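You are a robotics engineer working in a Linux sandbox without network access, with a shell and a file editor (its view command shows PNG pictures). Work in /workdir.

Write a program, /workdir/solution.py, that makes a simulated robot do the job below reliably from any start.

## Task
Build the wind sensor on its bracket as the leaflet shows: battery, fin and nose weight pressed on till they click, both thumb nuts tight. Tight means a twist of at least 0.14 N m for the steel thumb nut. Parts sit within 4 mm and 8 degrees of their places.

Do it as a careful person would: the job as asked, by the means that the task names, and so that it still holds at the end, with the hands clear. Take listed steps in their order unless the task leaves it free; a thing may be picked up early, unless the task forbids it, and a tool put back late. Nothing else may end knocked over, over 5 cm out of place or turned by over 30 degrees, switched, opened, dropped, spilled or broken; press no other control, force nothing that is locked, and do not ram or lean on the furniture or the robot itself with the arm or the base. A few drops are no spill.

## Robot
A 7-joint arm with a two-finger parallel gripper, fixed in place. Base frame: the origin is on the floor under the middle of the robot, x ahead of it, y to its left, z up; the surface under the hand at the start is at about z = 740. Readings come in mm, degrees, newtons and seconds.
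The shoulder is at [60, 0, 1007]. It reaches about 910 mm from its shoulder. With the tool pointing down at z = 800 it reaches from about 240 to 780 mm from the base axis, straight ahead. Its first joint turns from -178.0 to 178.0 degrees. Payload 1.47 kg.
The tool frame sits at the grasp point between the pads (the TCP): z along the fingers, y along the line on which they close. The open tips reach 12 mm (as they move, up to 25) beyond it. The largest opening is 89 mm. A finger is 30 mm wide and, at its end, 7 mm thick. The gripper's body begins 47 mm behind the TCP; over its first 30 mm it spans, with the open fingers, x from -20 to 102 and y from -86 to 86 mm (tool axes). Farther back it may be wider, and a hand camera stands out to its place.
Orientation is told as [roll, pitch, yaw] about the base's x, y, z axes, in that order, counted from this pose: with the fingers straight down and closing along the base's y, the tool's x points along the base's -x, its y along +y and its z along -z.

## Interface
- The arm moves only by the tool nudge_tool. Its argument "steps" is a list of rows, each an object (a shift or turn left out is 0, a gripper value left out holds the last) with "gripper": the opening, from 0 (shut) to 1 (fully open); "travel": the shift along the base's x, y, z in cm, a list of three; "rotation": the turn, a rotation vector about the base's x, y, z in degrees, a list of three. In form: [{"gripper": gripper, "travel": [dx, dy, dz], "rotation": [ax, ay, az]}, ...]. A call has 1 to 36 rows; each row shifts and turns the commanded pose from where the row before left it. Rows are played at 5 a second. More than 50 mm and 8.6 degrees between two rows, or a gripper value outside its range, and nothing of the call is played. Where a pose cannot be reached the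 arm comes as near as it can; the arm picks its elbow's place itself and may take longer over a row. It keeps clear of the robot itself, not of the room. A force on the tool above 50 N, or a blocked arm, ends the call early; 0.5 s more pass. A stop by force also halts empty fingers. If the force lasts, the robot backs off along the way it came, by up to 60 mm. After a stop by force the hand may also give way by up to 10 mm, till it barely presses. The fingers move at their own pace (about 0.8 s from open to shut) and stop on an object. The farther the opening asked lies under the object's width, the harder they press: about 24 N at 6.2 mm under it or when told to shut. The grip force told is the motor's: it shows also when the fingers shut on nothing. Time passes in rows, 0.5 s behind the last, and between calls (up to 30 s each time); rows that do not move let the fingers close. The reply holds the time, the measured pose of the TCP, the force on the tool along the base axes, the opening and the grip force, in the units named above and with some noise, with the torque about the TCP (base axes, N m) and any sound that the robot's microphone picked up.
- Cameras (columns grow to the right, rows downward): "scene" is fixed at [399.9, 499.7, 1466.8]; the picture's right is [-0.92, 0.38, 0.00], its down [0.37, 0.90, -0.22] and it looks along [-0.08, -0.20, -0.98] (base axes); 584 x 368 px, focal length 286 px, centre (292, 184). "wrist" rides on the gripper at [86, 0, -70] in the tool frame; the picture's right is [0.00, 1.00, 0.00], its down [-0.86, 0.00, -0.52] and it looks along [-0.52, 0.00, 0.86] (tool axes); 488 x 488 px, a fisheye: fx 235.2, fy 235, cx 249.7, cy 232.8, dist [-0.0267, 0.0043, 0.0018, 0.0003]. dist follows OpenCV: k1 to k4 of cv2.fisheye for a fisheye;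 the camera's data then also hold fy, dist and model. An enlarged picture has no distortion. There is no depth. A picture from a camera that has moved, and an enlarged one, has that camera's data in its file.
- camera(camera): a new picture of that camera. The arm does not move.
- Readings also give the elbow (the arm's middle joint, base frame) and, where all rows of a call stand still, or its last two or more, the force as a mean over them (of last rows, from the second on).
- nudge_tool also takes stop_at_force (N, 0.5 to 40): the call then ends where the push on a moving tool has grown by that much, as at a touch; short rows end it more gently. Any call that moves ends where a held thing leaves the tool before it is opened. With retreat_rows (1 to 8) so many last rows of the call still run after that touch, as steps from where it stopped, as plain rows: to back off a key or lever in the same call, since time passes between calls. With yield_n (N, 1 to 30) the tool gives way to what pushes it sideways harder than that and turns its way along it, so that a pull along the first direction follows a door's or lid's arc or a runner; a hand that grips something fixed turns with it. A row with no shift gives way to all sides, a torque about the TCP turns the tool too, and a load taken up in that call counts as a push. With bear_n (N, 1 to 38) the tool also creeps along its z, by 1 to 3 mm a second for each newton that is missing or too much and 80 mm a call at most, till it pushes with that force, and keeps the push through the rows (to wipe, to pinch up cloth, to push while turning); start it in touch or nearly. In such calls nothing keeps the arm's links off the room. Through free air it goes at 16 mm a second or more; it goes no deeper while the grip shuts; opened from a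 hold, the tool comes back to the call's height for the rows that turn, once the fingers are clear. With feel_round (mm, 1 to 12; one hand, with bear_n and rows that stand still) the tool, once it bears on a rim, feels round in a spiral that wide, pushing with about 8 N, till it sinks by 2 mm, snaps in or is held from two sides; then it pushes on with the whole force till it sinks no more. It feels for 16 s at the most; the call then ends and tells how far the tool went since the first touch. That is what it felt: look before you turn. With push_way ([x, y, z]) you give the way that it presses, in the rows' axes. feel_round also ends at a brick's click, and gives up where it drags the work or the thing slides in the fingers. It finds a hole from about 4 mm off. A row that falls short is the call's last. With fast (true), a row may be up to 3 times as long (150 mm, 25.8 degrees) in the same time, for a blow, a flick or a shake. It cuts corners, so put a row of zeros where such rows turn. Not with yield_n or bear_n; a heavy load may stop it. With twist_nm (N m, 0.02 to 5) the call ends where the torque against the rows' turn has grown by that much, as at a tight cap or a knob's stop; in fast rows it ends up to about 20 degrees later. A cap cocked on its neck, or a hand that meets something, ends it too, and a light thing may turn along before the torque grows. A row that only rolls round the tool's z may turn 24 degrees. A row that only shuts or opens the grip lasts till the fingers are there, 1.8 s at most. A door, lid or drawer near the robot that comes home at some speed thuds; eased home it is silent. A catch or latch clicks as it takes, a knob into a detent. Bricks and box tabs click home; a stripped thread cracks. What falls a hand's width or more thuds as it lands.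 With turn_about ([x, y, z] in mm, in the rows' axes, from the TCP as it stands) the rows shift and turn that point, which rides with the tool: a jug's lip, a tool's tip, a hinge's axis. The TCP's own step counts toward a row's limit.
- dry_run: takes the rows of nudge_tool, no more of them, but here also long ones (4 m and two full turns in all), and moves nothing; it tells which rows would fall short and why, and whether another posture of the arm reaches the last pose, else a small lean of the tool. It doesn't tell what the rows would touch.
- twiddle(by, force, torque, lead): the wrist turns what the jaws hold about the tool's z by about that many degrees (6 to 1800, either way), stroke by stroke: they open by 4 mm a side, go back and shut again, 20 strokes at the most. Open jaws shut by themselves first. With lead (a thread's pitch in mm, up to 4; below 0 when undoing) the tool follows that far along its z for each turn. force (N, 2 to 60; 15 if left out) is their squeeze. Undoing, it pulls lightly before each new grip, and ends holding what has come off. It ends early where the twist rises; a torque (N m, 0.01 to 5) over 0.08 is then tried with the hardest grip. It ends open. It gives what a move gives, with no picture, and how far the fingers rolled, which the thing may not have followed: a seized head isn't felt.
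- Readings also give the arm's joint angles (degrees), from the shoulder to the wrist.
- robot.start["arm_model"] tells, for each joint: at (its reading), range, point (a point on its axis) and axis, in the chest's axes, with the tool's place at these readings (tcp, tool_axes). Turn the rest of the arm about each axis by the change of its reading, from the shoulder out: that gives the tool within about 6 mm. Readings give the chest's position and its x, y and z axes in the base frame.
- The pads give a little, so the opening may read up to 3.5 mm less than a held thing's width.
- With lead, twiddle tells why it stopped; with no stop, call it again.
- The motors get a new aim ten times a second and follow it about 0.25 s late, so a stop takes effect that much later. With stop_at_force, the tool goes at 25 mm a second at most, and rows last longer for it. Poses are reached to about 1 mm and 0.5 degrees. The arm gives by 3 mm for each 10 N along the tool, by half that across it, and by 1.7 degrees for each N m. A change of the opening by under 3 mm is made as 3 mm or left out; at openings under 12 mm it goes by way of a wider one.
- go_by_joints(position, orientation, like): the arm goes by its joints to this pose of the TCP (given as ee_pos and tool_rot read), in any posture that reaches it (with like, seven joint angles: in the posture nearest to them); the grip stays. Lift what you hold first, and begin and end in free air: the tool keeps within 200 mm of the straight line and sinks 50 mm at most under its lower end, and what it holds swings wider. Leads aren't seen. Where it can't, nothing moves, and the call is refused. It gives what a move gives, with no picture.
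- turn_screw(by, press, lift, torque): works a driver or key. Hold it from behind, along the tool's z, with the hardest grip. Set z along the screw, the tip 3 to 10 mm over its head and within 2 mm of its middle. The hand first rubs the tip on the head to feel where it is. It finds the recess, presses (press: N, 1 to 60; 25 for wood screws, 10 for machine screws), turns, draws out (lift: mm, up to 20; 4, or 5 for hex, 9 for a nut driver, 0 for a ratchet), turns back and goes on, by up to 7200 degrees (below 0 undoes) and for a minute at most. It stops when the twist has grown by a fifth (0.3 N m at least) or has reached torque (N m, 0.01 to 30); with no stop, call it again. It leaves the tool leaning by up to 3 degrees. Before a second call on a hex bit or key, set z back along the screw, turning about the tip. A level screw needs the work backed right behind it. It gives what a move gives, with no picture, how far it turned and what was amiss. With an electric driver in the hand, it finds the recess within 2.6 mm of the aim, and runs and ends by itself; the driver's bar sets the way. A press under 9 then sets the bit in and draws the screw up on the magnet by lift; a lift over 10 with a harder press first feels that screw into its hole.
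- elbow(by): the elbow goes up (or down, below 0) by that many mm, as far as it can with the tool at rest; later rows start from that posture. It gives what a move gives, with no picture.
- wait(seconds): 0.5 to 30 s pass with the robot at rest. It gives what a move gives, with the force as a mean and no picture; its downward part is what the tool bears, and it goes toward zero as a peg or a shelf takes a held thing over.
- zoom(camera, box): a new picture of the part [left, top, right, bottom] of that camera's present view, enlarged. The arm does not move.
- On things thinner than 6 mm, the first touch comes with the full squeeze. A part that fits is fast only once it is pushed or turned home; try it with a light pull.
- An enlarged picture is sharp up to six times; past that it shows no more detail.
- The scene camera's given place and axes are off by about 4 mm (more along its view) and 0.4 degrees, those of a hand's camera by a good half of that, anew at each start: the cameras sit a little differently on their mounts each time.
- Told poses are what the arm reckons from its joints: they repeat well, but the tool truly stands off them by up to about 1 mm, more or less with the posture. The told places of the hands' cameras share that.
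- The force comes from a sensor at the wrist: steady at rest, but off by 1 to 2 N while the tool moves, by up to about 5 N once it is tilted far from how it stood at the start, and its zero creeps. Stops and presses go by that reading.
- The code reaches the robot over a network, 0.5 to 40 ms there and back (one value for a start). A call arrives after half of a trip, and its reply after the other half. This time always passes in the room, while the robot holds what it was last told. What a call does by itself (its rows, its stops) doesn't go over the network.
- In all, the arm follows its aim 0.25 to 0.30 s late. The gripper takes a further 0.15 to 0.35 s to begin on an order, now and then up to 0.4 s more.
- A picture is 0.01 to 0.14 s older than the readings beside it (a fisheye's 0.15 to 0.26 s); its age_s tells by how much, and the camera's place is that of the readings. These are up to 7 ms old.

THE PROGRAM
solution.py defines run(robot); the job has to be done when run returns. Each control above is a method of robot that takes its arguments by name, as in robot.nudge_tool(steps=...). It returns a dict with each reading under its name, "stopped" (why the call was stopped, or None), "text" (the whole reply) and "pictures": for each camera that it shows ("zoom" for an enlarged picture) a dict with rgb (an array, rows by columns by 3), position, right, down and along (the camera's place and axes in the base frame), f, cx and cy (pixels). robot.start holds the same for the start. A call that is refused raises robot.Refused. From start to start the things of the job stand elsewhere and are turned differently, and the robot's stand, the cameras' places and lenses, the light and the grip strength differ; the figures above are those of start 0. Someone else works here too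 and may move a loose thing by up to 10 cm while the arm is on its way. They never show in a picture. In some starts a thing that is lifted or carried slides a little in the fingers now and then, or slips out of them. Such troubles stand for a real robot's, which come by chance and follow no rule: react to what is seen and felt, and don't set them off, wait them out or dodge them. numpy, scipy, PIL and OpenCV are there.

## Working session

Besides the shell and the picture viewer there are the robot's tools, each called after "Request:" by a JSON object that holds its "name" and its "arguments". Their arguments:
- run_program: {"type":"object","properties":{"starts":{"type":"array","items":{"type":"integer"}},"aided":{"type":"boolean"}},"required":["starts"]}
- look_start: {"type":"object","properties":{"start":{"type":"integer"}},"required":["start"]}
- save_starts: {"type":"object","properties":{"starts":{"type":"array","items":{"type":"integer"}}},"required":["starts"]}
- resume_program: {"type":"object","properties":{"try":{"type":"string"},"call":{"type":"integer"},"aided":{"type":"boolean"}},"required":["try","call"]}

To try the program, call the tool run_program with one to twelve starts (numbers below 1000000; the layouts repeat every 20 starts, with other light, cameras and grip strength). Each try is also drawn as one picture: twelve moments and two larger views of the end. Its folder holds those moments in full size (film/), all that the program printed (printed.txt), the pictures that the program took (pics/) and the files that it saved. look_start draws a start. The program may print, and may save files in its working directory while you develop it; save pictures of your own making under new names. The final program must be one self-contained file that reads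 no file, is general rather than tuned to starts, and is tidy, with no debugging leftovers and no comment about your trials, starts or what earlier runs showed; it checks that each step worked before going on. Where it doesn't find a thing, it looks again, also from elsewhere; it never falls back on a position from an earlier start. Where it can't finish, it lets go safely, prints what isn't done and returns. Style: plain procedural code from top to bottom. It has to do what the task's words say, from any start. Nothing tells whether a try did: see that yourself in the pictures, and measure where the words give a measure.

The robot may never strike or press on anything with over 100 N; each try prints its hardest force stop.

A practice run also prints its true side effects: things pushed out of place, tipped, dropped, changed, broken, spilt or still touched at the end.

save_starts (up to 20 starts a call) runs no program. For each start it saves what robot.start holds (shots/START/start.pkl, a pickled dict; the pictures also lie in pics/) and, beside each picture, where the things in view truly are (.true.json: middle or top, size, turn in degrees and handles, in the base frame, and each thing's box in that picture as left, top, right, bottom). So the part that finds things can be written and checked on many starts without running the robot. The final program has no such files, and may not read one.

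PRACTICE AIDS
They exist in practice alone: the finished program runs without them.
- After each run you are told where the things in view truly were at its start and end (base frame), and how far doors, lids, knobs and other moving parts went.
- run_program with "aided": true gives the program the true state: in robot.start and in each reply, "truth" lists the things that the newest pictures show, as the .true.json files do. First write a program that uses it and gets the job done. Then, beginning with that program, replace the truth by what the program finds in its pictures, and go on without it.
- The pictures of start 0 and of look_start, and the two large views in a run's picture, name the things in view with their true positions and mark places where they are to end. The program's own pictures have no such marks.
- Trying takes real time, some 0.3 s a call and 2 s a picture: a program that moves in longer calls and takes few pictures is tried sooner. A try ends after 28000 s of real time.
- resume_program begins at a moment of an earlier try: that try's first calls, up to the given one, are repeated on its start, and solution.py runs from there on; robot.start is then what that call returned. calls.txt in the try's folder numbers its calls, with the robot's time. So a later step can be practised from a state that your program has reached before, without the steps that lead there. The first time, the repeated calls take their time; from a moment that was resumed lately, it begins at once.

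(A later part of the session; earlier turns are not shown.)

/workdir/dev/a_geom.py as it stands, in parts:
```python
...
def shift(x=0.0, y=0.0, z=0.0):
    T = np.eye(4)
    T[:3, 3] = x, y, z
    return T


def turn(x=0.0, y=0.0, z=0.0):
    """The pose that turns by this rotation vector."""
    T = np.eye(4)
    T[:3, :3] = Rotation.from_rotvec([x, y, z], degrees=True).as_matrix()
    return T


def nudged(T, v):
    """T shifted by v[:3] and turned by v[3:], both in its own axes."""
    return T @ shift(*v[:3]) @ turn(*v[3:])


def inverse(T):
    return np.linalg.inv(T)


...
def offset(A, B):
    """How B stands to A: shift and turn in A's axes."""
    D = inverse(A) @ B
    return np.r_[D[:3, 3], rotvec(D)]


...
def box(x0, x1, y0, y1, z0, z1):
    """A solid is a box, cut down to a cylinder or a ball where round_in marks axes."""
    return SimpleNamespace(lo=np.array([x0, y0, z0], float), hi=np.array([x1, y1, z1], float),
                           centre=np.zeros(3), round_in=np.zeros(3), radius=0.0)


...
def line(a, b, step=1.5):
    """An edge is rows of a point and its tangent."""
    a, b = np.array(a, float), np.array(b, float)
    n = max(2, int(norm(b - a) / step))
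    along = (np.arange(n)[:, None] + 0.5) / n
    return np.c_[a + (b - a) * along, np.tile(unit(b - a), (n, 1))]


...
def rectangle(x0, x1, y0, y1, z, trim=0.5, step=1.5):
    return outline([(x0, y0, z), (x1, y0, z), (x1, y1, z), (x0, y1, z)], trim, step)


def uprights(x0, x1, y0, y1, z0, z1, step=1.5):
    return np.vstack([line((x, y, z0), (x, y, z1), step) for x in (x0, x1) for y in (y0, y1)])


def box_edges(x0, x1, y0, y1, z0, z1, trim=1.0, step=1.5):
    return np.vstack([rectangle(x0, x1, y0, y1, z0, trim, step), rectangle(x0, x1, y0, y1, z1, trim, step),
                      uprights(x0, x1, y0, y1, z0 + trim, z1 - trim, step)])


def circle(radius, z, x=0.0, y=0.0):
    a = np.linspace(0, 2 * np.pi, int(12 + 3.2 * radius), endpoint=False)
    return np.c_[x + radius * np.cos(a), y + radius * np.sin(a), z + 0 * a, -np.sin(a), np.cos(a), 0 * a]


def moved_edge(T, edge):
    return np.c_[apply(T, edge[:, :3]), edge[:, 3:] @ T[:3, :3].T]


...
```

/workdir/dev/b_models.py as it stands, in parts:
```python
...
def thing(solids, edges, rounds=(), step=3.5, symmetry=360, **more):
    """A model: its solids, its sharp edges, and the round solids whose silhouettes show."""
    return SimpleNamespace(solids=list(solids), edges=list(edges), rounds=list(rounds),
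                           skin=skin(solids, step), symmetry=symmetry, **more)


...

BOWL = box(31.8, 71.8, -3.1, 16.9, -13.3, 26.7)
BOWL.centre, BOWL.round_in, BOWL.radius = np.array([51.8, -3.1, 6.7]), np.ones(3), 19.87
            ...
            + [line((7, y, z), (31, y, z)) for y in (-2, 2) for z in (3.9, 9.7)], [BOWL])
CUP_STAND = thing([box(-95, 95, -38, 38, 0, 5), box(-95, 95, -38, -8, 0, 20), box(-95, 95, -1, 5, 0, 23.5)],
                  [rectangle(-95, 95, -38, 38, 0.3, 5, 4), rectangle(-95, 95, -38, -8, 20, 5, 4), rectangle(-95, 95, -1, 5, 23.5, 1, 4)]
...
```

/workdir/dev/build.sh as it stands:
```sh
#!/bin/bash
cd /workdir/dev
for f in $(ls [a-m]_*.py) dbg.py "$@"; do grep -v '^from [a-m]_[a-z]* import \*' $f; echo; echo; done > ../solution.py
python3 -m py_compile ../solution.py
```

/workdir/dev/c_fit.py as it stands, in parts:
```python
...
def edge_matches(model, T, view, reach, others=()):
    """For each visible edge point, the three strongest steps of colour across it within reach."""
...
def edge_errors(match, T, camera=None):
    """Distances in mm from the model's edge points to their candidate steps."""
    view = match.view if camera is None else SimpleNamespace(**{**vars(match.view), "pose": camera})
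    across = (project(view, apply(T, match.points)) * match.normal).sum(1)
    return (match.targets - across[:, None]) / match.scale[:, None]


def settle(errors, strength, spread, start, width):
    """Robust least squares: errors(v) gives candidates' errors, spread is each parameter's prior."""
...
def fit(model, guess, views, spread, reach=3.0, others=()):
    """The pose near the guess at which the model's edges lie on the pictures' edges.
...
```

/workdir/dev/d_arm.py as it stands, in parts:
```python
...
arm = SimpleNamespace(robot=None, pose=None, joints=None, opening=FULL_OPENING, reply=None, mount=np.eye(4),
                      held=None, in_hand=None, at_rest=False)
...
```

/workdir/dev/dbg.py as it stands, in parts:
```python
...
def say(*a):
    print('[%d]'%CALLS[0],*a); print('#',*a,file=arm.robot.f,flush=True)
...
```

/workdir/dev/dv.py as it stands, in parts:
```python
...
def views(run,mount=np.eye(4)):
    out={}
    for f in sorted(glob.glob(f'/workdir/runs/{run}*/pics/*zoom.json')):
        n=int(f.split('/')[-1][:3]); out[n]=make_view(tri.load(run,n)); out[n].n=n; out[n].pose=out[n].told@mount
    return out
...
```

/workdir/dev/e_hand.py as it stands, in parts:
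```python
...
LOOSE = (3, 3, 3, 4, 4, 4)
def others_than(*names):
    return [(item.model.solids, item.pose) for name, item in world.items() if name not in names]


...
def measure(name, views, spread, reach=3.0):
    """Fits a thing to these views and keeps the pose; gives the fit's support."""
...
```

```bash
cd /workdir/dev; cat c_fit.py d_arm.py
```

```text
from b_models import *
# ---------------------------------------------------------------- fitting models to pictures

def project(view, points):
    """Pixel places of points of the base frame."""
    p = (np.asarray(points, float) - view.pose[:3, 3]) @ view.pose[:3, :3]
    if view.fisheye is None:
        return view.middle + view.f * p[..., :2] / p[..., 2:].clip(min=1.0)
    r = norm(p[..., :2]) + 1e-9
    a = np.arctan2(r, p[..., 2])
    bent = a * (1 + sum(k * a ** (2 * i + 2) for i, k in enumerate(view.fisheye)))
    return view.middle + view.f * p[..., :2] * (bent / r)[..., None]


def inside(view, pixels, margin=2.0):
    rows, columns = view.rgb.shape[:2]
    return ((pixels > margin) & (pixels < np.array([columns, rows]) - 1 - margin)).all(-1)


def sample(image, pixels):
    flat = pixels.reshape(-1, 2).astype(np.float32)
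    padded = np.zeros((-(-len(flat) // 512) * 512 + 512, 2), np.float32)
    padded[:len(flat)] = flat
    values = cv2.remap(image, padded.reshape(-1, 512, 2), None, cv2.INTER_LINEAR, borderMode=cv2.BORDER_REPLICATE)
    return values.reshape(len(padded), -1)[:len(flat)].reshape(*pixels.shape[:-1], -1)


def make_view(picture):
    """A picture with its camera; blockers are the (solids, pose) of the hand as it stood."""
    told = np.eye(4)
    told[:3, :3] = Rotation.from_matrix(np.c_[picture["right"], picture["down"], picture["along"]]).as_matrix()
    told[:3, 3] = picture["position"]
    rgb = np.asarray(picture["rgb"], np.float32)
    return SimpleNamespace(rgb=rgb, tone=np.sqrt(cv2.GaussianBlur(rgb, (0, 0), 0.8) + 6), told=told,
                           pose=told, f=picture["f"], middle=np.array([picture["cx"], picture["cy"]]) - 0.5,
                           fisheye=picture["dist"] if picture.get("model") == "fisheye" else None,
                           blockers=[])


def seen(view, points, others=()):
    """Which points of the base frame are in the picture and not behind the hand or the others."""
    eye = view.pose[:3, 3]
    ok = inside(view, project(view, points)) & ((points - eye) @ view.pose[:3, 2] > 10)
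    for solids, T in list(others) + view.blockers:
        back = inverse(T)
        ok[ok] = ~hidden_by(solids, apply(back, points[ok]), apply(back, eye), slack=-0.3)
    return ok


def visible_edges(model, T, view, others=()):
    eye = apply(inverse(T), view.pose[:3, 3])
    edges = np.vstack(model.edges + [silhouette(s, eye) for s in model.rounds])
    edges = edges[~hidden_by(model.solids, edges[:, :3], eye)]
    edges = edges[norm(np.cross(edges[:, 3:], unit(eye - edges[:, :3]))) > 0.15]
    return edges[seen(view, apply(T, edges[:, :3]), others)]


def edge_normals(view, T, edges):
    """Pixel places, unit normals and pixels per mm of model edges."""
    points = apply(T, edges[:, :3])
    pixels = project(view, points)
    tangent = unit(project(view, apply(T, edges[:, :3] + 0.2 * edges[:, 3:])) - pixels)
    away = points - view.pose[:3, 3]
    scale = view.f / (away @ view.pose[:3, 2] if view.fisheye is None else norm(away))
    return pixels, tangent @ [[0, 1], [-1, 0]], scale


def edge_matches(model, T, view, reach, others=()):
    """For each visible edge point, the three strongest steps of colour across it within reach."""
    edges = visible_edges(model, T, view, others)
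    if len(edges) < 4:
        return None
    pixels, normal, scale = edge_normals(view, T, edges)
    half = int(max(3, reach * np.median(scale))) + 2
    across = np.arange(-half, half + 1.0)
    spots = pixels[:, None] + across[:, None] * normal[:, None]
    side = (normal @ [[0, 1], [-1, 0]])[:, None] * np.clip(0.5 * np.median(scale), 0.7, 2.5)
    profile = sum(sample(view.tone, spots + k * side) for k in (-1, -0.5, 0, 0.5, 1)) / 5
    slope = norm(profile[:, 2:] - profile[:, :-2]) * inside(view, spots[:, 1:-1], 1)
    a, b, c = slope[:, :-2], slope[:, 1:-1], slope[:, 2:]
    peaks = np.where((b >= a) & (b > c), b, 0)
    place = across[2:-2] + (0.5 * (a - c) / (a - 2 * b + c - 1e-6)).clip(-0.5, 0.5)
    best = np.argsort(-peaks, 1)[:, :3]
    strength = np.take_along_axis(peaks, best, 1)
    return SimpleNamespace(view=view, points=edges[:, :3], normal=normal, scale=scale,
                           targets=(pixels * normal).sum(1)[:, None] + np.take_along_axis(place, best, 1),
                           strength=(strength - 0.12).clip(min=0) / (strength + 0.35))


def edge_errors(match, T, camera=None):
    """Distances in mm from the model's edge points to their candidate steps."""
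    view = match.view if camera is None else SimpleNamespace(**{**vars(match.view), "pose": camera})
    across = (project(view, apply(T, match.points)) * match.normal).sum(1)
    return (match.targets - across[:, None]) / match.scale[:, None]


def settle(errors, strength, spread, start, width):
    """Robust least squares: errors(v) gives candidates' errors, spread is each parameter's prior."""
    v, free = start.copy(), np.flatnonzero(spread > 0)
    base = errors(start)
    slopes = np.stack([(base - errors(start + 0.01 * np.eye(len(v))[i]))[:, 0] / 0.01 for i in free], 1)
    rows = np.arange(len(base))
    for narrow in (1.0, 1.0, 0.8, 0.6, 0.5, 0.5):
        error = base - (slopes @ (v - start)[free])[:, None]
        weight = strength / (1 + (error / (width * narrow)) ** 2) ** 2
        pick = weight.argmax(1)
        error, weight = error[rows, pick], weight[rows, pick] / (0.25 + 0.5 * width) ** 2
        normal = (slopes * weight[:, None]).T @ slopes + np.diag(spread[free] ** -2.0)
        v[free] += np.linalg.solve(normal, slopes.T @ (weight * error) - v[free] / spread[free] ** 2)
    return v


def fit(model, guess, views, spread, reach=3.0, others=()):
    """The pose near the guess at which the model's edges lie on the pictures' edges.

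    spread tells how far each shift and turn, in the model's own axes, may be off. Also gives
    the share of the visible edges that found support.
    """
    spread, v, support = np.array(spread, float), np.zeros(6), 0.0
    for width in (reach, reach * 0.6, max(0.8, reach * 0.3), 0.7, 0.5):
        T = nudged(guess, v)
        matches = [m for m in (edge_matches(model, T, view, 1.5 * width, others) for view in views) if m]
        if not matches:
            return guess, 0.0
        strength = np.vstack([m.strength for m in matches])
        errors = lambda u: np.vstack([edge_errors(m, nudged(guess, u)) for m in matches])
        v = settle(errors, strength, spread, v, width)
        blur = np.concatenate([np.maximum(0.45, 0.8 / m.scale) for m in matches])[:, None]
        support = ((abs(errors(v)) < blur) * (strength / 0.3).clip(max=1)).max(1).mean()
    return nudged(guess, v), support


def calibrate(model, guess, views, others=()):
    """How the camera sits on its mount, and the pose of a fixed thing seen from several sides."""
    spread, v = np.array([3, 3, 3, 0.4, 0.4, 0.4, 5, 5, 0.02, 0, 0, 2]), np.zeros(12)
    for width in (4.0, 3.0, 2.0, 1.2, 0.8, 0.6, 0.5):
        for view in views:
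            view.pose = nudged(view.told, v[:6])
        matches = [m for m in (edge_matches(model, nudged(guess, v[6:]), view, 1.5 * width, others)
                               for view in views) if m]
        errors = lambda u: np.vstack([edge_errors(m, nudged(guess, u[6:]), nudged(m.view.told, u[:6]))
                                      for m in matches])
        v = settle(errors, np.vstack([m.strength for m in matches]), spread, v, width)
    for view in views:
        view.pose = nudged(view.told, v[:6])
    return nudged(np.eye(4), v[:6]), nudged(guess, v[6:])
from c_fit import *
# ---------------------------------------------------------------- the arm

FULL_OPENING = 88.8
POINTING_DOWN = turn(y=180)
ROLLS = np.arange(-170.0, 171.0, 4.0)
DETOURS = [([], 0, 0), ([0.5], 10, 112), ([0.5], -5, 112), ([0.25, 0.75], 0, 112), ([0, 0.5, 1], -12, 108)]
CAMERA = shift(85.7, 0, -70) @ turn(y=-31.15) @ turn(z=90)

arm = SimpleNamespace(robot=None, pose=None, joints=None, opening=FULL_OPENING, reply=None, mount=np.eye(4),
                      held=None, in_hand=None, at_rest=False)
world = {}


class Trouble(Exception):
    """A step went wrong in a way that another try may put right."""


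def note(reply):
    arm.reply, arm.joints, arm.opening = reply, np.array(reply["joint angles"], float), reply["width"]
    arm.pose, arm.at_rest = shift(*reply["ee_pos"]), False
    arm.pose[:3, :3] = Rotation.from_euler("xyz", reply["tool_rot"], degrees=True).as_matrix() @ POINTING_DOWN[:3, :3]
    return reply


def learn_arm(robot):
    """Reads the arm's links from its model, as they stand with all joints at zero."""
    arm.robot = robot
    note(robot.start)
    model, chest = robot.start["arm_model"], shift(*robot.start["chest position"])
    chest[:3, :3] = np.array(robot.start["chest axes"]).T
    arm.zero, arm.limits = np.array(model["at"]), np.array(model["range"]).T
    arm.points, arm.axes = apply(chest, model["point"]), unit(np.array(model["axis"]) @ chest[:3, :3].T)
    arm.start = arm.aim = arm.pose
    arm.shoulder = arm.points[0]
    T, points, axes = forward(np.zeros(7))
    arm.upper, arm.fore = points[3] - points[1], points[5] - points[3]
    unrolled = Rotation.from_rotvec(-ROLLS[:, None] * UP, degrees=True)
    arm.wrist, arm.hinge = unrolled.apply(apply(inverse(T), points[5])), unrolled.apply(axes[5] @ T[:3, :3])
    arm.lens = make_view(robot.start["pictures"]["wrist"])


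def forward(joints):
    """The tool's pose, and a point and the axis of each joint."""
    turns = Rotation.from_rotvec(arm.axes * (joints - arm.zero)[:, None], degrees=True).as_matrix()
    T, points, axes = np.eye(4), np.zeros((7, 3)), np.zeros((7, 3))
    for i in range(7):
        points[i], axes[i] = apply(T, arm.points[i]), T[:3, :3] @ arm.axes[i]
        T[:3, :3] = T[:3, :3] @ turns[i]
        T[:3, 3] = points[i] - T[:3, :3] @ arm.points[i]
    return T @ arm.start, points, axes


def postures(T, stretch=0.996):
    """The joint angles, with the elbow upright, that give this pose; the least twisted come first.

    Each roll of the last joint puts the wrist somewhere; it counts where the wrist's hinge
    then stands square to the forearm.
    """
    wrist, hinge = apply(T, arm.wrist) - arm.shoulder, arm.hinge @ T[:3, :3].T
    a, b, c = norm(arm.upper), norm(arm.fore), norm(wrist)
    if c.min() > stretch * (a + b):
        return []
    swing, slope = np.arctan2(wrist[:, 1], wrist[:, 0]), np.arctan2(norm(wrist[:, :2]), wrist[:, 2])
    upper = slope - np.arccos(((a * a + c * c - b * b) / (2 * a * c)).clip(-1, 1)) - np.arctan2(*arm.upper[::2])
    fore = slope + np.arccos(((b * b + c * c - a * a) / (2 * b * c)).clip(-1, 1)) - np.arctan2(*arm.fore[::2])
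    along = np.c_[np.sin(fore) * np.cos(swing), np.sin(fore) * np.sin(swing), np.cos(fore)]
    side = np.c_[-np.sin(swing), np.cos(swing), 0 * swing]
    twist = np.arctan2((np.cross(side, hinge) * along).sum(1), (side * hinge).sum(1))
    bend = np.arctan2((np.cross(along, T[:3, 2]) * hinge).sum(1), along @ T[:3, 2])
    table = np.c_[np.degrees(np.c_[swing, upper, 0 * swing, fore - upper, twist, bend]), ROLLS]
    miss, found = (along * hinge).sum(1), []
    for i in np.flatnonzero((miss[:-1] > 0) != (miss[1:] > 0)):
        share = miss[i] / (miss[i] - miss[i + 1])
        joints = wrap(table[i] + share * wrap(table[i + 1] - table[i]))
        within = (joints > arm.limits[0] + 4).all() and (joints < arm.limits[1] - 4).all()
        if within and c[i] + share * (c[i + 1] - c[i]) < stretch * (a + b):
            found.append(joints)
    return sorted(found, key=twistedness)


def twistedness(joints):
    return abs(joints[4]) / 90 + (joints[6] / 130) ** 4


def azimuth(point):
    return heading(np.asarray(point) - arm.shoulder)


def reach_of(point):
    return norm((np.asarray(point) - arm.shoulder)[:2])


def tool_pose(point, yaw, lean=0.0, toward=0.0):
    """The tool at a point with its camera on the side away from yaw, its tip leaning toward a heading."""
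    axis = np.array([np.sin(np.radians(toward)), -np.cos(np.radians(toward)), 0])
    return shift(*point) @ turn(*axis * lean) @ turn(z=yaw) @ POINTING_DOWN


def obstacles(*ignored):
    points = [apply(item.pose, item.model.skin) for name, item in world.items() if name not in ignored + (arm.held,)]
    return np.vstack(points + [np.zeros((1, 3))])


def clearance(T, joints, opening, points, load=None):
    """The least distance from the hand, the wrist and a load to the table and the points."""
    solids = hand_solids(opening)
    local = apply(inverse(T), points)
    near = local[(abs(local - [25, 0, -80]) < [110, 110, 130]).all(1)]
    near[:, 1] = abs(near[:, 1])
    low = min(np.minimum(s.lo * T[2, :3], s.hi * T[2, :3]).sum() for s in solids) + T[2, 3]
    gaps = [25.0, -depth_in([s for s in solids if s.hi[1] > 0], near).max(initial=-25), 3 * (low - TABLE)]
    if load:
        model = world[load].model
        local = apply(inverse(arm.in_hand), local)
        gaps.append(-depth_in(model.solids, local[norm(local) < norm(model.skin).max() + 25]).max(initial=-25))
        gaps.append(apply(T @ arm.in_hand, model.skin)[:, 2].min() - TABLE)
    _, at, _ = forward(joints)
    flange = apply(T, [0, 0, -200])
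    centres = np.array([flange, (flange + at[5]) / 2] + [at[5] + share * (at[3] - at[5]) for share in (0, 0.25, 0.5)])
    return min(*gaps, cdist(centres, points).min() - 58, centres[:, 2].min() - TABLE - 58)


def rows_through(poses, opening=None):
    rows, last = [], arm.aim
    for T in poses:
        rows.append({"travel": ((T[:3, 3] - last[:3, 3]) / 10).tolist(),
                     "rotation": rotvec(T[:3, :3] @ last[:3, :3].T).tolist()})
        if opening is not None:
            rows[-1]["gripper"] = float(np.clip(opening / FULL_OPENING, 0, 1))
        last = T
    return rows


def between(A, B, step=25.0, swing=6.0):
    """Poses along the straight way from A to B."""
    v = offset(A, B)
    n = int(np.ceil(max(norm(v[:3]) / step, norm(v[3:]) / swing, 1e-3)))
    return [nudged(A, v * k / n) for k in range(1, n + 1)]


def play(poses, opening=None, **options):
    """Moves through the poses. Rows add to the commanded pose, which is never far from the measured one."""
    rows = rows_through(poses, opening)
    for first in range(0, len(rows), 36):
        reply = note(arm.robot.nudge_tool(steps=rows[first:first + 36], **options))
        if reply["stopped"]:
            break
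    lag = offset(arm.pose, poses[-1]).reshape(2, 3) * (not reply["stopped"] and "bear_n" not in options)
    arm.aim = nudged(arm.pose, (unit(lag) * np.minimum(norm(lag), [0.6, 0.4])[:, None]).ravel())
    return reply


def come_to_rest():
    """Pictures lag behind the readings, so the arm has to stand still before one is taken."""
    if not arm.at_rest:
        note(arm.robot.wait(seconds=0.6))
        arm.at_rest = True


def go_straight(T, step=25.0):
    if play(between(arm.aim, T, step))["stopped"]:
        raise Trouble("the hand met something")


def keeps_clear(way, points, room, ends):
    """Whether a way, as pairs of a pose and joint angles, has this much room; near the ends it may be tighter."""
    for T, joints in way or []:
        wanted = min([room] + [gap - 1 + 0.1 * max(0, norm(T[:3, 3] - end) - 30) for end, gap in ends])
        if clearance(T, joints, arm.opening, points, arm.held) < wanted:
            return False
    return bool(way)


def straight_way(A, joints, B):
    """The way of a straight move; None where the arm can't follow it smoothly."""
    way = [(A, joints)]
    for T in between(A, B, 12, 4):
        joints = min(postures(T, 0.999), key=lambda other: abs(other - way[-1][1]).max(), default=None)
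        if joints is None or abs(joints - way[-1][1]).max() > (25 if way[1:] else 45):
            return None
        way.append((T, joints))
    return way


def joint_way(a, b):
    """The way of a move by the joints; None where the robot wouldn't take it as it is."""
    share = np.linspace(0, 1, int(abs((b - a) / [1.5, 1.5, 2, 1.5, 3, 3, 6]).max()) + 2)
    way = [(forward(joints)[0], joints) for joints in a + share[:, None] * (b - a)]
    path = np.array([T[:3, 3] for T, _ in way])
    chord = path[0] + share[:, None] * (path[-1] - path[0])
    return way if norm(path - chord).max() < 170 and path[:, 2].min() > min(path[0, 2], path[-1, 2]) - 40 else None


def exits(T, joints, is_clear):
    """Straight ways from a pose up into more room, each higher than the last."""
    sideways = [apply(turn(z=azimuth(T[:3, 3]) + angle), [1, 0, 0]) for angle in (180, 135, -135, 90, -90, 45, -45, 0)]
    found = [[(T, joints)]]
    for lift in (50, 110, 190):
        rise = np.clip(860 + lift - T[2, 3], 0, lift)
        ways = (straight_way(T, joints, shift(*rise * (UP + slant * side)) @ T)
                for slant, side in [(0, 0)] + list(itertools.product((0.35, 0.9), sideways)))
        found += itertools.islice(filter(is_clear, ways), int(rise > 5))
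    return found


def ways_to(T, points, room):
    """Clear ways from here to T, simplest first, as legs that go straight or by the joints."""
    v, goals = offset(arm.pose, T), postures(T)
    gaps = [clearance(T, goal, arm.opening, points, arm.held) for goal in goals]
    ends = [(arm.pose[:3, 3], clearance(arm.pose, arm.joints, arm.opening, points, arm.held)),
            (T[:3, 3], max(gaps + [0.0]))]
    is_clear = lambda way: keeps_clear(way, points, room, ends)
    if norm(v[:3]) < 130 and norm(v[3:]) < 30 and is_clear(straight_way(arm.pose, arm.joints, T)):
        yield [("straight", straight_way(arm.pose, arm.joints, T))]
    outs = exits(arm.pose, arm.joints, is_clear)
    for goal in (goal for goal, gap in zip(goals, gaps) if gap > ends[1][1] - 1):
        pairs = sorted(itertools.product(outs, exits(T, goal, is_clear)), key=lambda pair: len(pair[0] + pair[1]))
        for kind, (out, back) in itertools.product(range(len(DETOURS)), pairs):
            stops = stops_between(out[-1][1], back[-1][1], *DETOURS[kind])
            legs = [joint_way(*pair) for pair in zip(stops, stops[1:])]
            if all(legs) and all(map(is_clear, legs)):
                yield [("straight", out)] + [("joints", leg) for leg in legs] + [("straight", back[::-1])]


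def stops_between(a, b, shares, upper, elbow):
    """Postures from a to b; those in between have the hand drawn in and held high."""
    stops = [a + share * (b - a) for share in shares]
    for stop in stops:
        stop[1:4] = upper, 0, elbow
        stop[5] = np.clip(stop[5], -25, 25) if abs(b[4] - a[4]) > 60 else stop[5]
    return [a, *stops, b]


def follow(kind, way):
    T, joints = way[-1]
    if kind == "joints":
        angles = Rotation.from_matrix((T @ inverse(POINTING_DOWN))[:3, :3]).as_euler("xyz", degrees=True)
        reply = note(arm.robot.go_by_joints(position=T[:3, 3].tolist(), orientation=angles.tolist(), like=joints.tolist()))
        arm.aim = arm.pose if reply["stopped"] else T
    elif abs(offset(way[0][0], T)).max() > 0.01:
        reply = play(between(arm.aim, T))
    else:
        return
    if reply["stopped"]:
        raise Trouble(f"stopped on the way ({reply['stopped']})")


def travel(T):
    """Goes to T through free air."""
    points, refusals = obstacles(), 0
    while refusals < 4:
        ways = itertools.chain(ways_to(T, points, 16), ways_to(T, points, 5))
        legs = next(itertools.islice(ways, refusals, None), None)
        if legs is None:
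            break
        try:
            for leg in legs:
                follow(*leg)
        except arm.robot.Refused:
            refusals += 1
            continue
        if norm(arm.pose[:3, 3] - T[:3, 3]) > 5:
            raise Trouble("the arm falls short")
        return
    raise Trouble("no free way for the hand")


# ---------------------------------------------------------------- looking

def hand_view(picture):
    """A view from the hand camera, tied to the tool's pose and corrected for how the camera sits."""
    view = make_view(picture)
    view.tool = view.pose @ inverse(CAMERA)
    view.tool[:3, 3] = arm.pose[:3, 3]
    view.told = view.tool @ CAMERA
    view.pose = view.told @ arm.mount
    view.blockers = [(hand_solids(arm.opening)[5:] + hand_solids(arm.opening)[:1], view.tool)]
    return view


def snap(points, margin=8.0):
    """An enlarged picture from the hand camera that takes in these points."""
    come_to_rest()
    arm.lens.pose = arm.pose @ CAMERA
    points = np.atleast_2d(points)
    pixels = project(arm.lens, points)
    half = np.ptp(pixels, axis=0).max() / 2 + margin * arm.lens.f / norm(points - arm.lens.pose[:3, 3]).min()
    half = np.clip(half, 28, 150)
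    middle = np.clip((pixels.min(0) + pixels.max(0)) / 2, half + 10, 478 - half)
    reply = arm.robot.zoom(camera="wrist", box=[int(round(v)) for v in np.r_[middle - half, middle + half]])
    view = hand_view(reply["pictures"]["zoom"])
    keep_view(view, reply)  # DBG
    return view


def looking_at(point, yaw, distance, lean=0.0, toward=0.0, slant=22.0):
    """The tool pose that has the point at this distance from the camera, slant degrees off the tool's z."""
    T = tool_pose(point, yaw, lean, toward)
    sight = np.array([-np.sin(np.radians(slant)), 0, np.cos(np.radians(slant))])
    return T @ shift(*-(CAMERA[:3, 3] + distance * sight))
```

```bash
cd /workdir/dev; cat e_hand.py dbg.py e5.py t13.py
```

```text
from d_arm import *
# ---------------------------------------------------------------- measuring things

STANDING = (3, 3, 0.7, 0, 0, 5)
LOOSE = (3, 3, 3, 4, 4, 4)


def others_than(*names):
    return [(item.model.solids, item.pose) for name, item in world.items() if name not in names]


def carry_along():
    if arm.held:
        world[arm.held].pose = arm.pose @ arm.in_hand


def picture_of(name, margin=5.0):
    come_to_rest()
    carry_along()
    item = world[name]
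    return snap(apply(item.pose, item.model.skin), margin)


def measure(name, views, spread, reach=3.0):
    """Fits a thing to these views and keeps the pose; gives the fit's support."""
    item = world[name]
    spread = np.array(spread) * [1, 1, 1, 1, 1, item.model.symmetry > 0]
    pose, support = fit(item.model, item.pose, views, spread, reach, others_than(name))
    say('measure', name, [v.n for v in views], offset(item.pose, pose), 'support %.2f' % support)  # DBG
    item.pose = pose
    return support


def measure_in_hand():
    view = picture_of(arm.held)
    support = measure(arm.held, [view], LOOSE)
    arm.in_hand = inverse(arm.pose) @ world[arm.held].pose
    return support


# ---------------------------------------------------------------- grips

def grip_at(tool, width, cost):
    return SimpleNamespace(tool=tool, width=width, opening=width + 13, cost=cost)


def pinch(point, yaw, lean, width):
    """A grip from above on the upright line through a point, with the pads reaching down to that point.

    The fingers close along yaw + 90 and lean about that line.
    """
    aside = np.clip(lean / 3, -9, 9)
    lift = (15 - abs(aside)) * abs(np.sin(np.radians(lean)))
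    tool = shift(*point) @ shift(z=lift) @ turn(z=yaw) @ POINTING_DOWN @ turn(y=lean) @ shift(aside, 0, -tip_of(width))
    return grip_at(tool, width, abs(lean) / 5)


def pinches(point, width, yaws=range(0, 360, 15), leans=range(-40, 41, 8)):
    return [pinch(point, yaw, lean, width) for yaw in yaws for lean in leans]


def rim_grip(spin, lean, flip):
    """A grip on a cup's rim from the side of its mouth, closing along a line spun away from the peg's."""
    tool = shift(*BOWL.centre) @ turn(y=spin) @ turn(x=-90) @ turn(y=lean) @ turn(z=flip) @ shift(z=5 - tip_of(40))
    return grip_at(tool, 40, abs(spin) / 10 + abs(lean) / 15)


BATTERY.grips = pinches((0, 0, 15), 22, (0, 180))
BEARING.grips = pinches((0, 0, 13), 22)
HUB.grips = pinches((0, 0, 15.5), 18)
VANE.grips = pinches((0, 0, 13.5), 19.8)
NUT.grips = pinches((0, 0, 4.5), 27.8)
NOSE.grips = pinches((0, 0, 4), 20)
FIN.grips = pinches((4, 0, 10), 4, (0, 180), (-16, -8, 0, 8, 16)) + pinches((16, 0, 40), 4, (0, 180), range(-56, 57, 8))
CUP.grips = [rim_grip(*way) for way in itertools.product(range(-45, 46, 15), range(-45, 46, 15), (0, 180))]


def stance_cost(T, opening, points):
    """How awkward it is for the arm to come down to this pose; infinite where it can't."""
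    best = np.inf
    for joints in postures(T):
        gap = clearance(T, joints, opening, points)
        cost = twistedness(joints) + max(0, 45 - joints[3]) / 10 + max(0, 10 - gap) / 2
        if gap > 1 and cost < best:
            way = straight_way(T, joints, T @ shift(z=-40))
            if way and all(clearance(*stop, opening, points) > 1 for stop in way[1::2]):
                best = cost
    return best


def best_grip(name, places, grips=None, limit=np.inf):
    """The cheapest grip with which a part can be taken where it lies and set in one of the places."""
    item, points, plan = world[name], obstacles(name), None
    for grip in sorted(grips or item.model.grips, key=lambda grip: grip.cost):
        if grip.cost >= limit - 0.2:
            break
        reached = [place for place in places if postures(place @ grip.tool)] if len(places) < 3 else places
        cost = grip.cost + stance_cost(item.pose @ grip.tool, grip.opening, points) if reached else np.inf
        for place in reached:
            if cost >= limit - 0.2:
                break
            total = cost + stance_cost(place @ grip.tool, grip.width + 8, points)
            if total < limit:
                limit, plan = total, SimpleNamespace(cost=total, grip=grip, place=place)
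    return plan


# ---------------------------------------------------------------- taking and leaving

def set_grip(opening):
    return play([arm.aim], opening)


def feel_to(T, force, step=2.0, **options):
    """Goes straight toward T until it pushes with this force; gives the distance that is left."""
    play(between(arm.aim, T, step, 2), stop_at_force=force, **options)
    return norm(arm.pose[:3, 3] - T[:3, 3])


def bear_down(force, rows=8, **options):
    return play([arm.aim] * rows, bear_n=force, push_way=[0, 0, -1], **options)


def take_hold(name, grip):
    """Comes near a part, measures it once more, and shuts the fingers on it."""
    item = world[name]
    set_grip(grip.opening)
    travel(item.pose @ grip.tool @ shift(z=-40))
    measure(name, [picture_of(name)], LOOSE if item.model is CUP else STANDING)
    goal = item.pose @ grip.tool
    go_straight(goal @ shift(z=-28))
    if feel_to(goal, 6, 4) > 3:
        raise Trouble(f"the fingers met something on the way to the {name}")
    set_grip(0)
    if not grip.width - 5 < arm.opening < grip.width + 2:
        raise Trouble(f"the fingers missed the {name}")


def pick(name, grip):
    take_hold(name, grip)
    arm.held, arm.in_hand = name, inverse(arm.pose) @ world[name].pose
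    go_straight(shift(z=20) @ arm.aim, 7)
    measure_in_hand()


def let_go(width):
    carry_along()
    set_grip(width + 10)
    arm.held = None
    go_straight(arm.aim @ shift(z=-40), 10)
import pickle, time, os
VIEWS=[]; CALLS=[0]
def keep_view(view,reply):
    p=dict(reply["pictures"]["zoom"]); p.pop('rgb'); VIEWS.append(dict(pic=p,tool=arm.pose.copy(),opening=arm.opening,joints=arm.joints.copy(),mount=arm.mount.copy(),held=arm.held,in_hand=arm.in_hand,truth=reply.get('truth'),world={k:v.pose.copy() for k,v in world.items()}))
    view.n=len(VIEWS)-1
    pickle.dump(VIEWS,open('views.pkl','wb'))
np.set_printoptions(suppress=True,precision=2,linewidth=170)
class Logged:
    def __init__(s,r): s.r=r; s.start=r.start; s.Refused=r.Refused; s.f=open('log.txt','w'); s.t0=time.time()
    def __getattr__(s,k):
        def call(**a):
            rep=getattr(s.r,k)(**a); CALLS[0]+=1
            short={x:((len(y),np.round(np.sum([r.get('travel',[0,0,0]) for r in y],0)*10,2).tolist(),np.round(np.sum([r.get('rotation',[0,0,0]) for r in y],0),2).tolist()) if x=='steps' else np.round(y,2).tolist() if not isinstance(y,str) else y) for x,y in a.items()}
            extra={x:y for x,y in rep.items() if x not in ('pictures','truth','text','time_s','ee_pos','tool_rot','wrist_force','moment','width','grasp_force','joint angles','elbow','chest position','chest axes') and y is not None and x[:6] not in('joints','stoppe') and 'times' not in x}; extra.update({'stopped':rep['stopped'][:70]} if rep.get('stopped') else {})
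            words=[l for l in rep['text'].split('\n') if l.split(':')[0] not in rep and k!='zoom']
            print(CALLS[0],k,short,'t',rep.get('time_s'),'real %d'%(time.time()-s.t0),*([len(VIEWS)] if k=='zoom' else [rep.get(x) for x in ('ee_pos','tool_rot','wrist_force','moment','width','grasp_force','joint angles')]),extra,' | '.join(words),file=s.f,flush=True)
            return rep
        return call
def say(*a):
    print('[%d]'%CALLS[0],*a); print('#',*a,file=arm.robot.f,flush=True)
def checkpoint(tag,**more):
    a={k:v for k,v in vars(arm).items() if k not in('robot','reply')}
    pickle.dump((a,world,CALLS[0],more),open(f'state_{tag}.pkl','wb')); say('checkpoint',tag)
def restore(robot,run,tag):
    import glob
    a,w,CALLS[0],more=pickle.load(open(glob.glob(f'/workdir/runs/{run}*/state_{tag}.pkl')[0],'rb'))
    learn_arm(SimpleNamespace(start=pickle.load(open('/workdir/shots/0/start.pkl','rb')))); vars(arm).update(a); world.update(w)
    for n,i in world.items(): i.model=globals()[n.rstrip(' 123').upper().replace(' ','_')]
    arm.robot=Logged(robot); note(robot.start); arm.aim=a.get('aim',arm.pose); return more
def from_truth(t):
    c,y=np.array(t['centre']),t['yaw']; foot=[c[0],c[1],t['foot_top_z'][0]]; n=t['name']
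    if n=='wind cup': return 'cup',CUP,upright(c,y)@turn(y=-10.5)@turn(x=-90)@shift(-33,-5.5,-7)
    if n=='vane arm': return 'vane',VANE,upright(foot,y)@shift(-36)
    if n=='tail fin': return 'fin',FIN,upright(foot,y)@shift(-6,0,12)
    k,m={'bearing':('bearing',BEARING),'rotor hub':('hub',HUB),'nose weight':('nose',NOSE),'sensor battery':('battery',BATTERY),'steel thumb nut':('nut',NUT),'cup stand':('cup stand',CUP_STAND),'fin stand':('fin stand',FIN_STAND),'leaflet':('leaflet',LEAFLET)}[n]
    return k,m,upright(foot,y)
def seed0(robot):
    learn_arm(robot); arm.robot=Logged(robot); arm.mount=nudged(np.eye(4),[1.71,-0.52,1.24,0.07,-0.05,-0.31])
    world['bracket']=SimpleNamespace(model=BRACKET,pose=upright((530.5,347.7,740),-44.8)); world['leaflet']=SimpleNamespace(model=LEAFLET,pose=upright((709,602,740),-40))
    world['fin stand']=SimpleNamespace(model=FIN_STAND,pose=upright((772,163,740),-53))
    for t in robot.start['truth']:
        k,m,T=from_truth(t)
        if k in('cup','bearing','nut'): k+=' %d'%(1+sum(n[:-2]==k for n in world))
        world[k]=SimpleNamespace(model=m,pose=T)
def told(name):
    t=[t for t in arm.robot.camera(camera='scene')['truth'] if name in t['name']]
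    for x in t: say('truth',x['name'],apply(inverse(world['bracket'].pose),x['centre']),'yaw',wrap(x['yaw']-yaw_of(world['bracket'].pose)),'tilt',x['tilt'],x['foot_top_z'])
def spun(T,step=15): return [T@turn(z=a) for a in range(0,360,step)]
def rotor(): return ['hub']+[n for n in world if n[:3]=='cup' and getattr(world[n],'socket',None) is not None]
def spin_about(name,by): return world[name].pose@turn(z=by)@inverse(world[name].pose)
def turn_hub(by):
    names=rotor(); R=spin_about('hub',by); best=None
    name=names[-1]; grips=HUB.grips if name=='hub' else pinches((9,0,3),11.2,(0,180),(0,))
    pts=obstacles(name)
    for g in grips:
        if g.cost>0: continue
        G=world[name].pose@g.tool
        for a in postures(G):
            for b in postures(R@G):
                if abs(a[6]-b[6]-by)<40 and abs(a[4])<60 and clearance(G,a,g.opening,pts)>1:
                    c=twistedness(a)+twistedness(b)
                    if best is None or c<best[0]: best=c,g
    g=best[1]; take_hold(name,g)
    if name!='hub': G=arm.pose; bear_down(6,5); say('pressed',offset(G,arm.pose))
    n=int(abs(by)/6)+1; G=arm.aim
    play([spin_about('hub',by*i/n)@G for i in range(1,n+1)]); say(arm.reply['wrist_force'],arm.reply['moment'])
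    for m in names: world[m].pose=R@world[m].pose
    let_go(g.width); measure('hub',[picture_of('hub')],(1,1,1,1,1,5))
def run(robot):
    restore(robot,'012','c0'); br=world['bracket']; hub=world['hub']; world['cup 1'].socket=0
    for k in (1,2):
        name='cup %d'%(k+1); item=world[name]; best=None; t=time.time()
        for by in sorted(range(-165,181,15),key=abs):
            R=spin_about('hub',by); keep={m:world[m].pose for m in rotor()}
            for m in keep: world[m].pose=R@keep[m]
            for j in set(range(3))-{world[m].socket for m in rotor()[1:]}:
                p=best_grip(name,[hub.pose@SOCKETS[j]],limit=best.cost if best else np.inf)
                if p: best=p; p.by=by; p.socket=j
            for m in keep: world[m].pose=keep[m]
        say(best.cost,best.by,best.socket,best.grip.cost,postures(best.place@best.grip.tool),time.time()-t)
        turn_hub(best.by); checkpoint('t%d'%k)
        pick(name,best.grip); say('in hand',offset(inverse(best.grip.tool),arm.in_hand))
        seat=lambda:hub.pose@SOCKETS[best.socket]; rel=lambda:offset(seat(),arm.pose@arm.in_hand)
        travel(shift(z=11+12)@seat()@inverse(arm.in_hand)); measure_in_hand(); measure('hub',[picture_of('hub')],(1.5,1.5,1.5,.5,.5,4))
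        go_straight(shift(z=13)@seat()@inverse(arm.in_hand),5); measure_in_hand(); say(rel()); checkpoint('h%d'%k)
        for i in range(3):
            bear_down(4,4,yield_n=1); say(rel(),arm.reply['wrist_force'],arm.reply['moment'])
            if rel()[2]<1: break
        measure_in_hand(); say(rel())
        let_go(40); measure(name,[picture_of(name)],LOOSE); say(offset(seat(),item.pose)); told('cup'); item.socket=best.socket; checkpoint('c%d'%k)
    turn_hub(wrap(yaw_of(br.pose)-yaw_of(hub.pose),120)); told('cup'); told('hub'); checkpoint('cups')
    p=best_grip('vane',[br.pose@shift(120,0,102)]); say(p.cost,p.grip.cost); pick('vane',p.grip)
    seat=lambda:br.pose@shift(120,0,102)
    travel(shift(z=38+12)@seat()@inverse(arm.in_hand)); measure_in_hand()
    measure('bracket',[snap(apply(br.pose,[[100,0,90],[140,0,90],[120,20,90],[120,-20,90],[120,0,141]]),4)],(2,2,.5,0,0,0),2)
    goal=seat()@inverse(arm.in_hand); go_straight(shift(z=41)@goal); say(rel())
    feel_to(shift(z=30)@goal,5,1); say(rel(),arm.reply['wrist_force'])
    feel_to(shift(z=-2)@goal,6,2); say(rel(),arm.reply['wrist_force'])
    measure_in_hand(); let_go(20); measure('vane',[picture_of('vane')],LOOSE); say(offset(br.pose,world['vane'].pose)); told('vane'); checkpoint('v')
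from pf import *
def sfit(model,T,v,spread,centre,ssp):
    u=np.zeros(9); spread=np.r_[spread,ssp]
    def pose(u):
        S=np.diag(np.r_[1+u[6:]/100,1]); return nudged(T,u[:6])@shift(*centre)@S@shift(*-np.array(centre))
    for w in (2.5,1.5,.8,.6,.4,.3,.3):
        m=edge_matches(model,pose(u),v,1.5*w); u=settle(lambda u:edge_errors(m,pose(u)),m.strength,spread,u,w)
    e=edge_errors(m,pose(u)); e=abs(e).min(1)
    return u,np.median(e),(e<.2).mean(),pose(u)
ims=[]
for run,k,n in (('014',2,'cup 2'),('014',3,'cup 2'),('012',2,'cup 1'),('012',3,'cup 1'),('018',0,'cup 1'),('018',1,'cup 1')):
    v=runviews(run,only=[k])[k]; T=v.rec['world'][n]
    for sp in (.3,3):
        u,med,sh,P=sfit(CUP,T,v,[sp]*3+[3,3,3],BOWL.centre,[5,5,5]); print(run,k,v.rec['opening'],sp,u,'%.3f %.2f'%(med,sh))
    ims.append(overlay(v,[(CUP,P)],up=1,gamma=.5))
sheet(ims,3,'m1')
```

```bash
cd /workdir/dev; python3 - <<'E'
import re
s=open('c_fit.py').read()
old=s[s.index('def fit(model'):s.index('def calibrate')]
new='''def fit(model, guess, views, spread, reach=3.0, others=(), tool=None):
    """The pose near the guess at which the model's edges lie on the pictures' edges.

    spread tells how far each shift and turn, in the model's own axes, may be off. With a tool
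    pose, the thing is taken to give a little between its fingers. Also gives the share of the
    visible edges that found support.
    """
    def posed(u):
        T = nudged(guess, u[:6])
        return T if tool is None else tool @ np.diag([1, 0.96 + u[6] / 100, 1, 1]) @ inverse(tool) @ T

    spread, v, support = np.r_[spread, tool is not None], np.zeros(7), 0.0
    for width in (reach, reach * 0.6, max(0.8, reach * 0.3), 0.7, 0.5):
        matches = [m for m in (edge_matches(model, posed(v), view, 1.5 * width, others) for view in views) if m]
        if not matches:
            return guess, 0.0
        strength = np.vstack([m.strength for m in matches])
        errors = lambda u: np.vstack([edge_errors(m, posed(u)) for m in matches])
        v = settle(errors, strength, spread, v, width)
        blur = np.concatenate([np.maximum(0.45, 0.8 / m.scale) for m in matches])[:, None]
        support = ((abs(errors(v)) < blur) * (strength / 0.3).clip(max=1)).max(1).mean()
    fit.last = v  # DBG
    return nudged(guess, v[:6]), support


'''
s=s.replace(old,new); open('c_fit.py','w').write(s)
s=open('b_models.py').read()
old=s[s.index('BOWL = box'):s.index('CUP_STAND = ')]
new='''BOWL = box(31.65, 71.65, -2.84, 17.16, -13.15, 26.85)
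BOWL.centre, BOWL.round_in, BOWL.radius = np.array([51.65, -2.84, 6.85]), np.ones(3), 19.82
RIM = shift(*BOWL.centre) @ turn(x=90)
CUP = thing([box(-5.9, 5.9, -5.9, 5.9, 0, 13.2), box(-5, 5, -5, 5, -10.8, 0), box(6, 33, -2.5, 2.5, 4, 9.8), BOWL],
            [box_edges(-5.76, 5.76, -5.83, 5.83, 0.1, 13.12, step=1), uprights(-5, 5, -5, 5, -8.5, -0.5, 1),
             rectangle(-3.8, 3.8, -3.8, 3.8, -10.87, step=1), rectangle(-5, 5, -5, 5, -9.7, step=1),
             moved_edge(RIM, circle(20, 0)), moved_edge(RIM, circle(18.33, 0))]
            + [line((7, y, z), (31, y, z)) for y in (-2.5, 2.5) for z in (4, 9.8)], [BOWL])
'''
s=s.replace(old,new); open('b_models.py','w').write(s)
s=open('e_hand.py').read()
s=s.replace('''    pose, support = fit(item.model, item.pose, views, spread, reach, others_than(name))
    say('measure', name, [v.n for v in views], offset(item.pose, pose), 'support %.2f' % support)  # DBG''','''    squeezed = item.model is CUP and name == arm.held
    pose, support = fit(item.model, item.pose, views, spread, reach, others_than(name), views[0].tool if squeezed else None)
    say('measure', name, [v.n for v in views], offset(item.pose, pose), 'support %.2f' % support, '%.1f' % fit.last[6])  # DBG''')
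s=s.replace("support = measure(arm.held, [view], LOOSE)","support = measure(arm.held, [view], HELD)").replace("LOOSE = (3, 3, 3, 4, 4, 4)","LOOSE = (3, 3, 3, 4, 4, 4)\nHELD = (1.5, 1.5, 1.5, 4, 4, 4)")
open('e_hand.py','w').write(s)
E
cat dv.py | head -80; cat pf.py sv.py
```

```text
import sys; sys.path.insert(0,'/workdir/dev')
from d_arm import *
import tri,glob,pickle
np.set_printoptions(suppress=True,precision=2,linewidth=170)
def views(run,mount=np.eye(4)):
    out={}
    for f in sorted(glob.glob(f'/workdir/runs/{run}*/pics/*zoom.json')):
        n=int(f.split('/')[-1][:3]); out[n]=make_view(tri.load(run,n)); out[n].n=n; out[n].pose=out[n].told@mount
    return out
def overlay(view,items,gamma=.7,up=1,others=()):
    im=(255*(view.rgb/255)**gamma).astype(np.uint8); im=cv2.resize(im,None,fx=up,fy=up,interpolation=cv2.INTER_CUBIC)
    for m,T in items:
        e=visible_edges(m,T,view,others)
        for u in project(view,apply(T,e[:,:3])): cv2.circle(im,tuple((((u+.5)*up-.5)*16).astype(int)),14,(0,255,0),-1,cv2.LINE_AA,4)
    cv2.putText(im,str(getattr(view,'n','')),(3,14),0,.5,(255,0,255))
    return im
def ortho(view,T,xr,yr,s,gamma=.6,grid=5):
    X,Y=np.meshgrid(np.arange(*xr,1/s),np.arange(yr[1],yr[0],-1/s))
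    im=sample(view.rgb,project(view,apply(T,np.stack([X,Y,0*X],-1))))
    im=(255*(im/255)**gamma).astype(np.uint8); g=im.copy()
    for x in range(int(np.ceil(xr[0]/grid))*grid,int(xr[1])+1,grid):
        u=int(round((x-xr[0])*s)); cv2.line(g,(u,0),(u,9999),(0,255,0) if x==0 else (255,255,0))
        if x%(2*grid)==0: cv2.putText(im,str(x),(u+1,10),0,.35,(255,0,255)); cv2.putText(g,str(x),(u+1,10),0,.35,(255,0,255))
    for y in range(int(np.ceil(yr[0]/grid))*grid,int(yr[1])+1,grid):
        u=int(round((yr[1]-y)*s)); cv2.line(g,(0,u),(9999,u),(0,255,0) if y==0 else (255,255,0))
        if y%(2*grid)==0: cv2.putText(im,str(y),(0,u-1),0,.35,(255,0,255)); cv2.putText(g,str(y),(0,u-1),0,.35,(255,0,255))
    return cv2.addWeighted(im,.7,g,.3,0)
def sheet(ims,cols,name):
    h=max(i.shape[0] for i in ims); w=max(i.shape[1] for i in ims)
    W=np.zeros((h*(-(-len(ims)//cols)),w*cols,3),np.uint8)
    for k,i in enumerate(ims): W[k//cols*h:k//cols*h+i.shape[0],k%cols*w:k%cols*w+i.shape[1]]=i
    cv2.imwrite(f'/workdir/pics/{name}.png',W[...,::-1])
def per_edge(model,T,vs,width=.8):
    "offset (dx,dy,dz,grow) per edge curve"
    for k,e in enumerate(model.edges+model.rounds):
        rnd=k>=len(model.edges)
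        m1=thing(model.solids,[] if rnd else [e],[e] if rnd else [])
        ms=[m for m in (edge_matches(m1,T,v,width*1.5) for v in vs) if m]
        if not ms: print(k,'unseen'); continue
        c=e.centre if rnd else e[:,:3].mean(0); ext=np.ones(3)*e.radius if rnd else np.maximum(abs(e[:,:3]-c).max(0),1e-3)
        P=[m.points.copy() for m in ms]
        def errors(u):
            o=[]
            for m,p in zip(ms,P):
                m.points=p+u[:3]+(p-c)/ext*u[3:]*(ext>.1)*(e.round_in if rnd else 1); o.append(edge_errors(m,T))
            return np.vstack(o)
        st=np.vstack([m.strength for m in ms]); v=np.zeros(6)
        for w in (width,.5,.3): v=settle(errors,st,np.ones(6),v,w)
        er=errors(v); sup=((abs(er)<.3)*(st>.1)).max(1).mean()
        print(k,'round' if rnd else 'edge','c',c,'half',ext,'shift',v[:3],'grow',v[3:],'n',len(st),'sup %.2f'%sup)
def bundle(model,T,groups,spread,free_xy=True,widths=(1.,.6,.4,.3),names=None):
    "joint per-group pose and per-edge shift/grow"
    items=model.edges+model.rounds; ne=len(items); G=len(groups)
    v=np.zeros(6*G+6*ne); sp=np.r_[np.tile(spread,G),np.zeros(6*ne)]
    info=[]
    for k,e in enumerate(items):
        rnd=k>=len(model.edges)
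        c=e.centre if rnd else (e[:,:3].max(0)+e[:,:3].min(0))/2; ext=e.round_in*e.radius if rnd else abs(e[:,:3]-c).max(0)
        circ=rnd or (abs(ext[0]-ext[1])<.1*ext[0] and norm(e[:,:2]-c[:2]).std()<.05*ext[0])
        info.append((c,ext,circ,rnd))
        s=sp[6*G+6*k:6*G+6*k+6]
        s[:2]=.5*free_xy; s[2]=0 if rnd else .7; s[3:]=(ext>.1)*.7
        if circ: s[4:]=0
    def de(k,p,u):
        c,ext,circ,rnd=info[k]; g=u[3:]*1 if not circ else np.ones(3)*u[3]
        return p+u[:3]+(p-c)/np.maximum(ext,1e-3)*g*(ext>.1)
    for w in widths:
        M=[]
        for g,vs in enumerate(groups):
            Tg=nudged(T,v[6*g:6*g+6])
            for view in vs:
                eye=apply(inverse(Tg),view.pose[:3,3]); ed=[];ids=[];raw=[]
                for k,e in enumerate(items):
                    e=visible_edges(thing(model.solids,[] if info[k][3] else [e],[e] if info[k][3] else []),Tg,view)
                    raw.append(e[:,:3].copy()); e[:,:3]=de(k,e[:,:3],v[6*G+6*k:][:6]); ed.append(e); ids.append(np.full(len(e),k))
                ed=np.vstack(ed)
                if len(ed)<4: continue
                import c_fit; old=c_fit.visible_edges; c_fit.visible_edges=lambda *a:ed
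                m=edge_matches(model,Tg,view,1.5*w); c_fit.visible_edges=old
                m.raw=np.vstack(raw); m.ids=np.concatenate(ids); m.g=g; M.append(m)
"parametric bundle: builder(p)->model ; every view gets its own pose offset"
from dv import *
import c_fit,a_geom
def pfit(builder,p0,items,spread,widths=(1.,.7,.5,.35,.3),prior=.7,others=()):
    names=list(p0); p=np.array([p0[k] for k in names],float); poses=[T for T,_ in items]
    counts=[]; 
    for w in widths:
        m=builder(SimpleNamespace(**dict(zip(names,p))))
        def pts(mod,eye): return np.vstack(mod.edges+[silhouette(s,eye) for s in mod.rounds])
        pert=[builder(SimpleNamespace(**dict(zip(names,p+.02*np.eye(len(p))[i])))) for i in range(len(p))]
        rowsA=[];E=[];S=[]
        for g,(T,(_,v)) in enumerate(zip(poses,items)):
            mt=edge_matches(m,T,v,1.5*w,others)
            if mt is None: continue
            eye=apply(inverse(T),v.pose[:3,3]); P=mt.points.copy(); e0=edge_errors(mt,T); A=np.zeros((len(P),len(p)+6*len(items)))
            from scipy.spatial import cKDTree
            base=pts(m,eye); idx=cKDTree(base[:,:3]).query(P)[1]
            for i,q in enumerate(pert):
                Q=pts(q,eye)
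                if len(Q)==len(base): d=Q[idx,:3]-P
                else:
                    j=cKDTree(Q[:,:3]).query(P)[1]; d=Q[j,:3]-P; d-=Q[j,3:]*(d*Q[j,3:]).sum(1)[:,None]; d[norm(d)>.06]=0
                if abs(d).max()>.1: d[norm(d)>.1]=0
                mt.points=P+d; A[:,i]=(e0-edge_errors(mt,T))[:,0]/.02
            mt.points=P
            for i in range(6): A[:,len(p)+6*g+i]=(e0-edge_errors(mt,nudged(T,.02*np.eye(6)[i])))[:,0]/.02
            rowsA.append(A);E.append(e0);S.append(mt.strength)
        A=np.vstack(rowsA);E=np.vstack(E);S=np.vstack(S)
        v=settle(lambda u:E-(A@u)[:,None],S,np.r_[np.full(len(p),prior),np.tile(spread,len(items))],np.zeros(A.shape[1]),w)
        p+=v[:len(p)]; poses=[nudged(T,v[len(p)+6*g:][:6]) for g,T in enumerate(poses)]
    r=E-(A@v)[:,None]; print('sup %.2f'%((abs(r)<.2)*(S>.1)).max(1).mean(),', '.join('%s=%.2f'%x for x in zip(names,p)))
    return builder(SimpleNamespace(**dict(zip(names,p)))),poses
def prefit(m,T,v,sp=(2,2,2,1,1,2)): return fit(m,T,[v],sp,2.5)[0],v
M0=nudged(np.eye(4),[1.71,-0.52,1.24,0.07,-0.05,-0.31])
"sv.py run first last [names] : overlays of the world as known after each view"
from dv import *
import b_models as M
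run=sys.argv[1]; ks=eval('list('+sys.argv[2]+')'); V=runviews(run,only=ks); allr=pickle.load(open(glob.glob(f'/workdir/runs/{run}*')[0]+'/views.pkl','rb'))
def model(n): return getattr(M,n.rstrip(' 123').upper().replace(' ','_'))
ims=[]
for k in ks:
    v=V[k]; W=dict(v.rec['world']); W.update(v.rec.get('after',{}))
    items={n:(model(n),T) for n,T in W.items() if model(n).edges}
    im=(255*(v.rgb/255)**.55).astype(np.uint8)
    if len(sys.argv)<4 or sys.argv[3]!='raw':
      for n,(m,T) in items.items():
        e=visible_edges(m,T,v,[(a.solids,b) for o,(a,b) in items.items() if o!=n])
        for u in project(v,apply(T,e[:,:3])): cv2.circle(im,tuple((u*16).astype(int)),12,(0,255,0),-1,cv2.LINE_AA,4)
    cv2.putText(im,str(k),(3,14),0,.5,(255,0,255)); ims.append(im)
sheet(ims,min(4,len(ims)) if len(ims)<=16 else 5,'m1')
```

```bash
cd /workdir/dev; ./build.sh e5.py; echo ok
```

```text
ok
```

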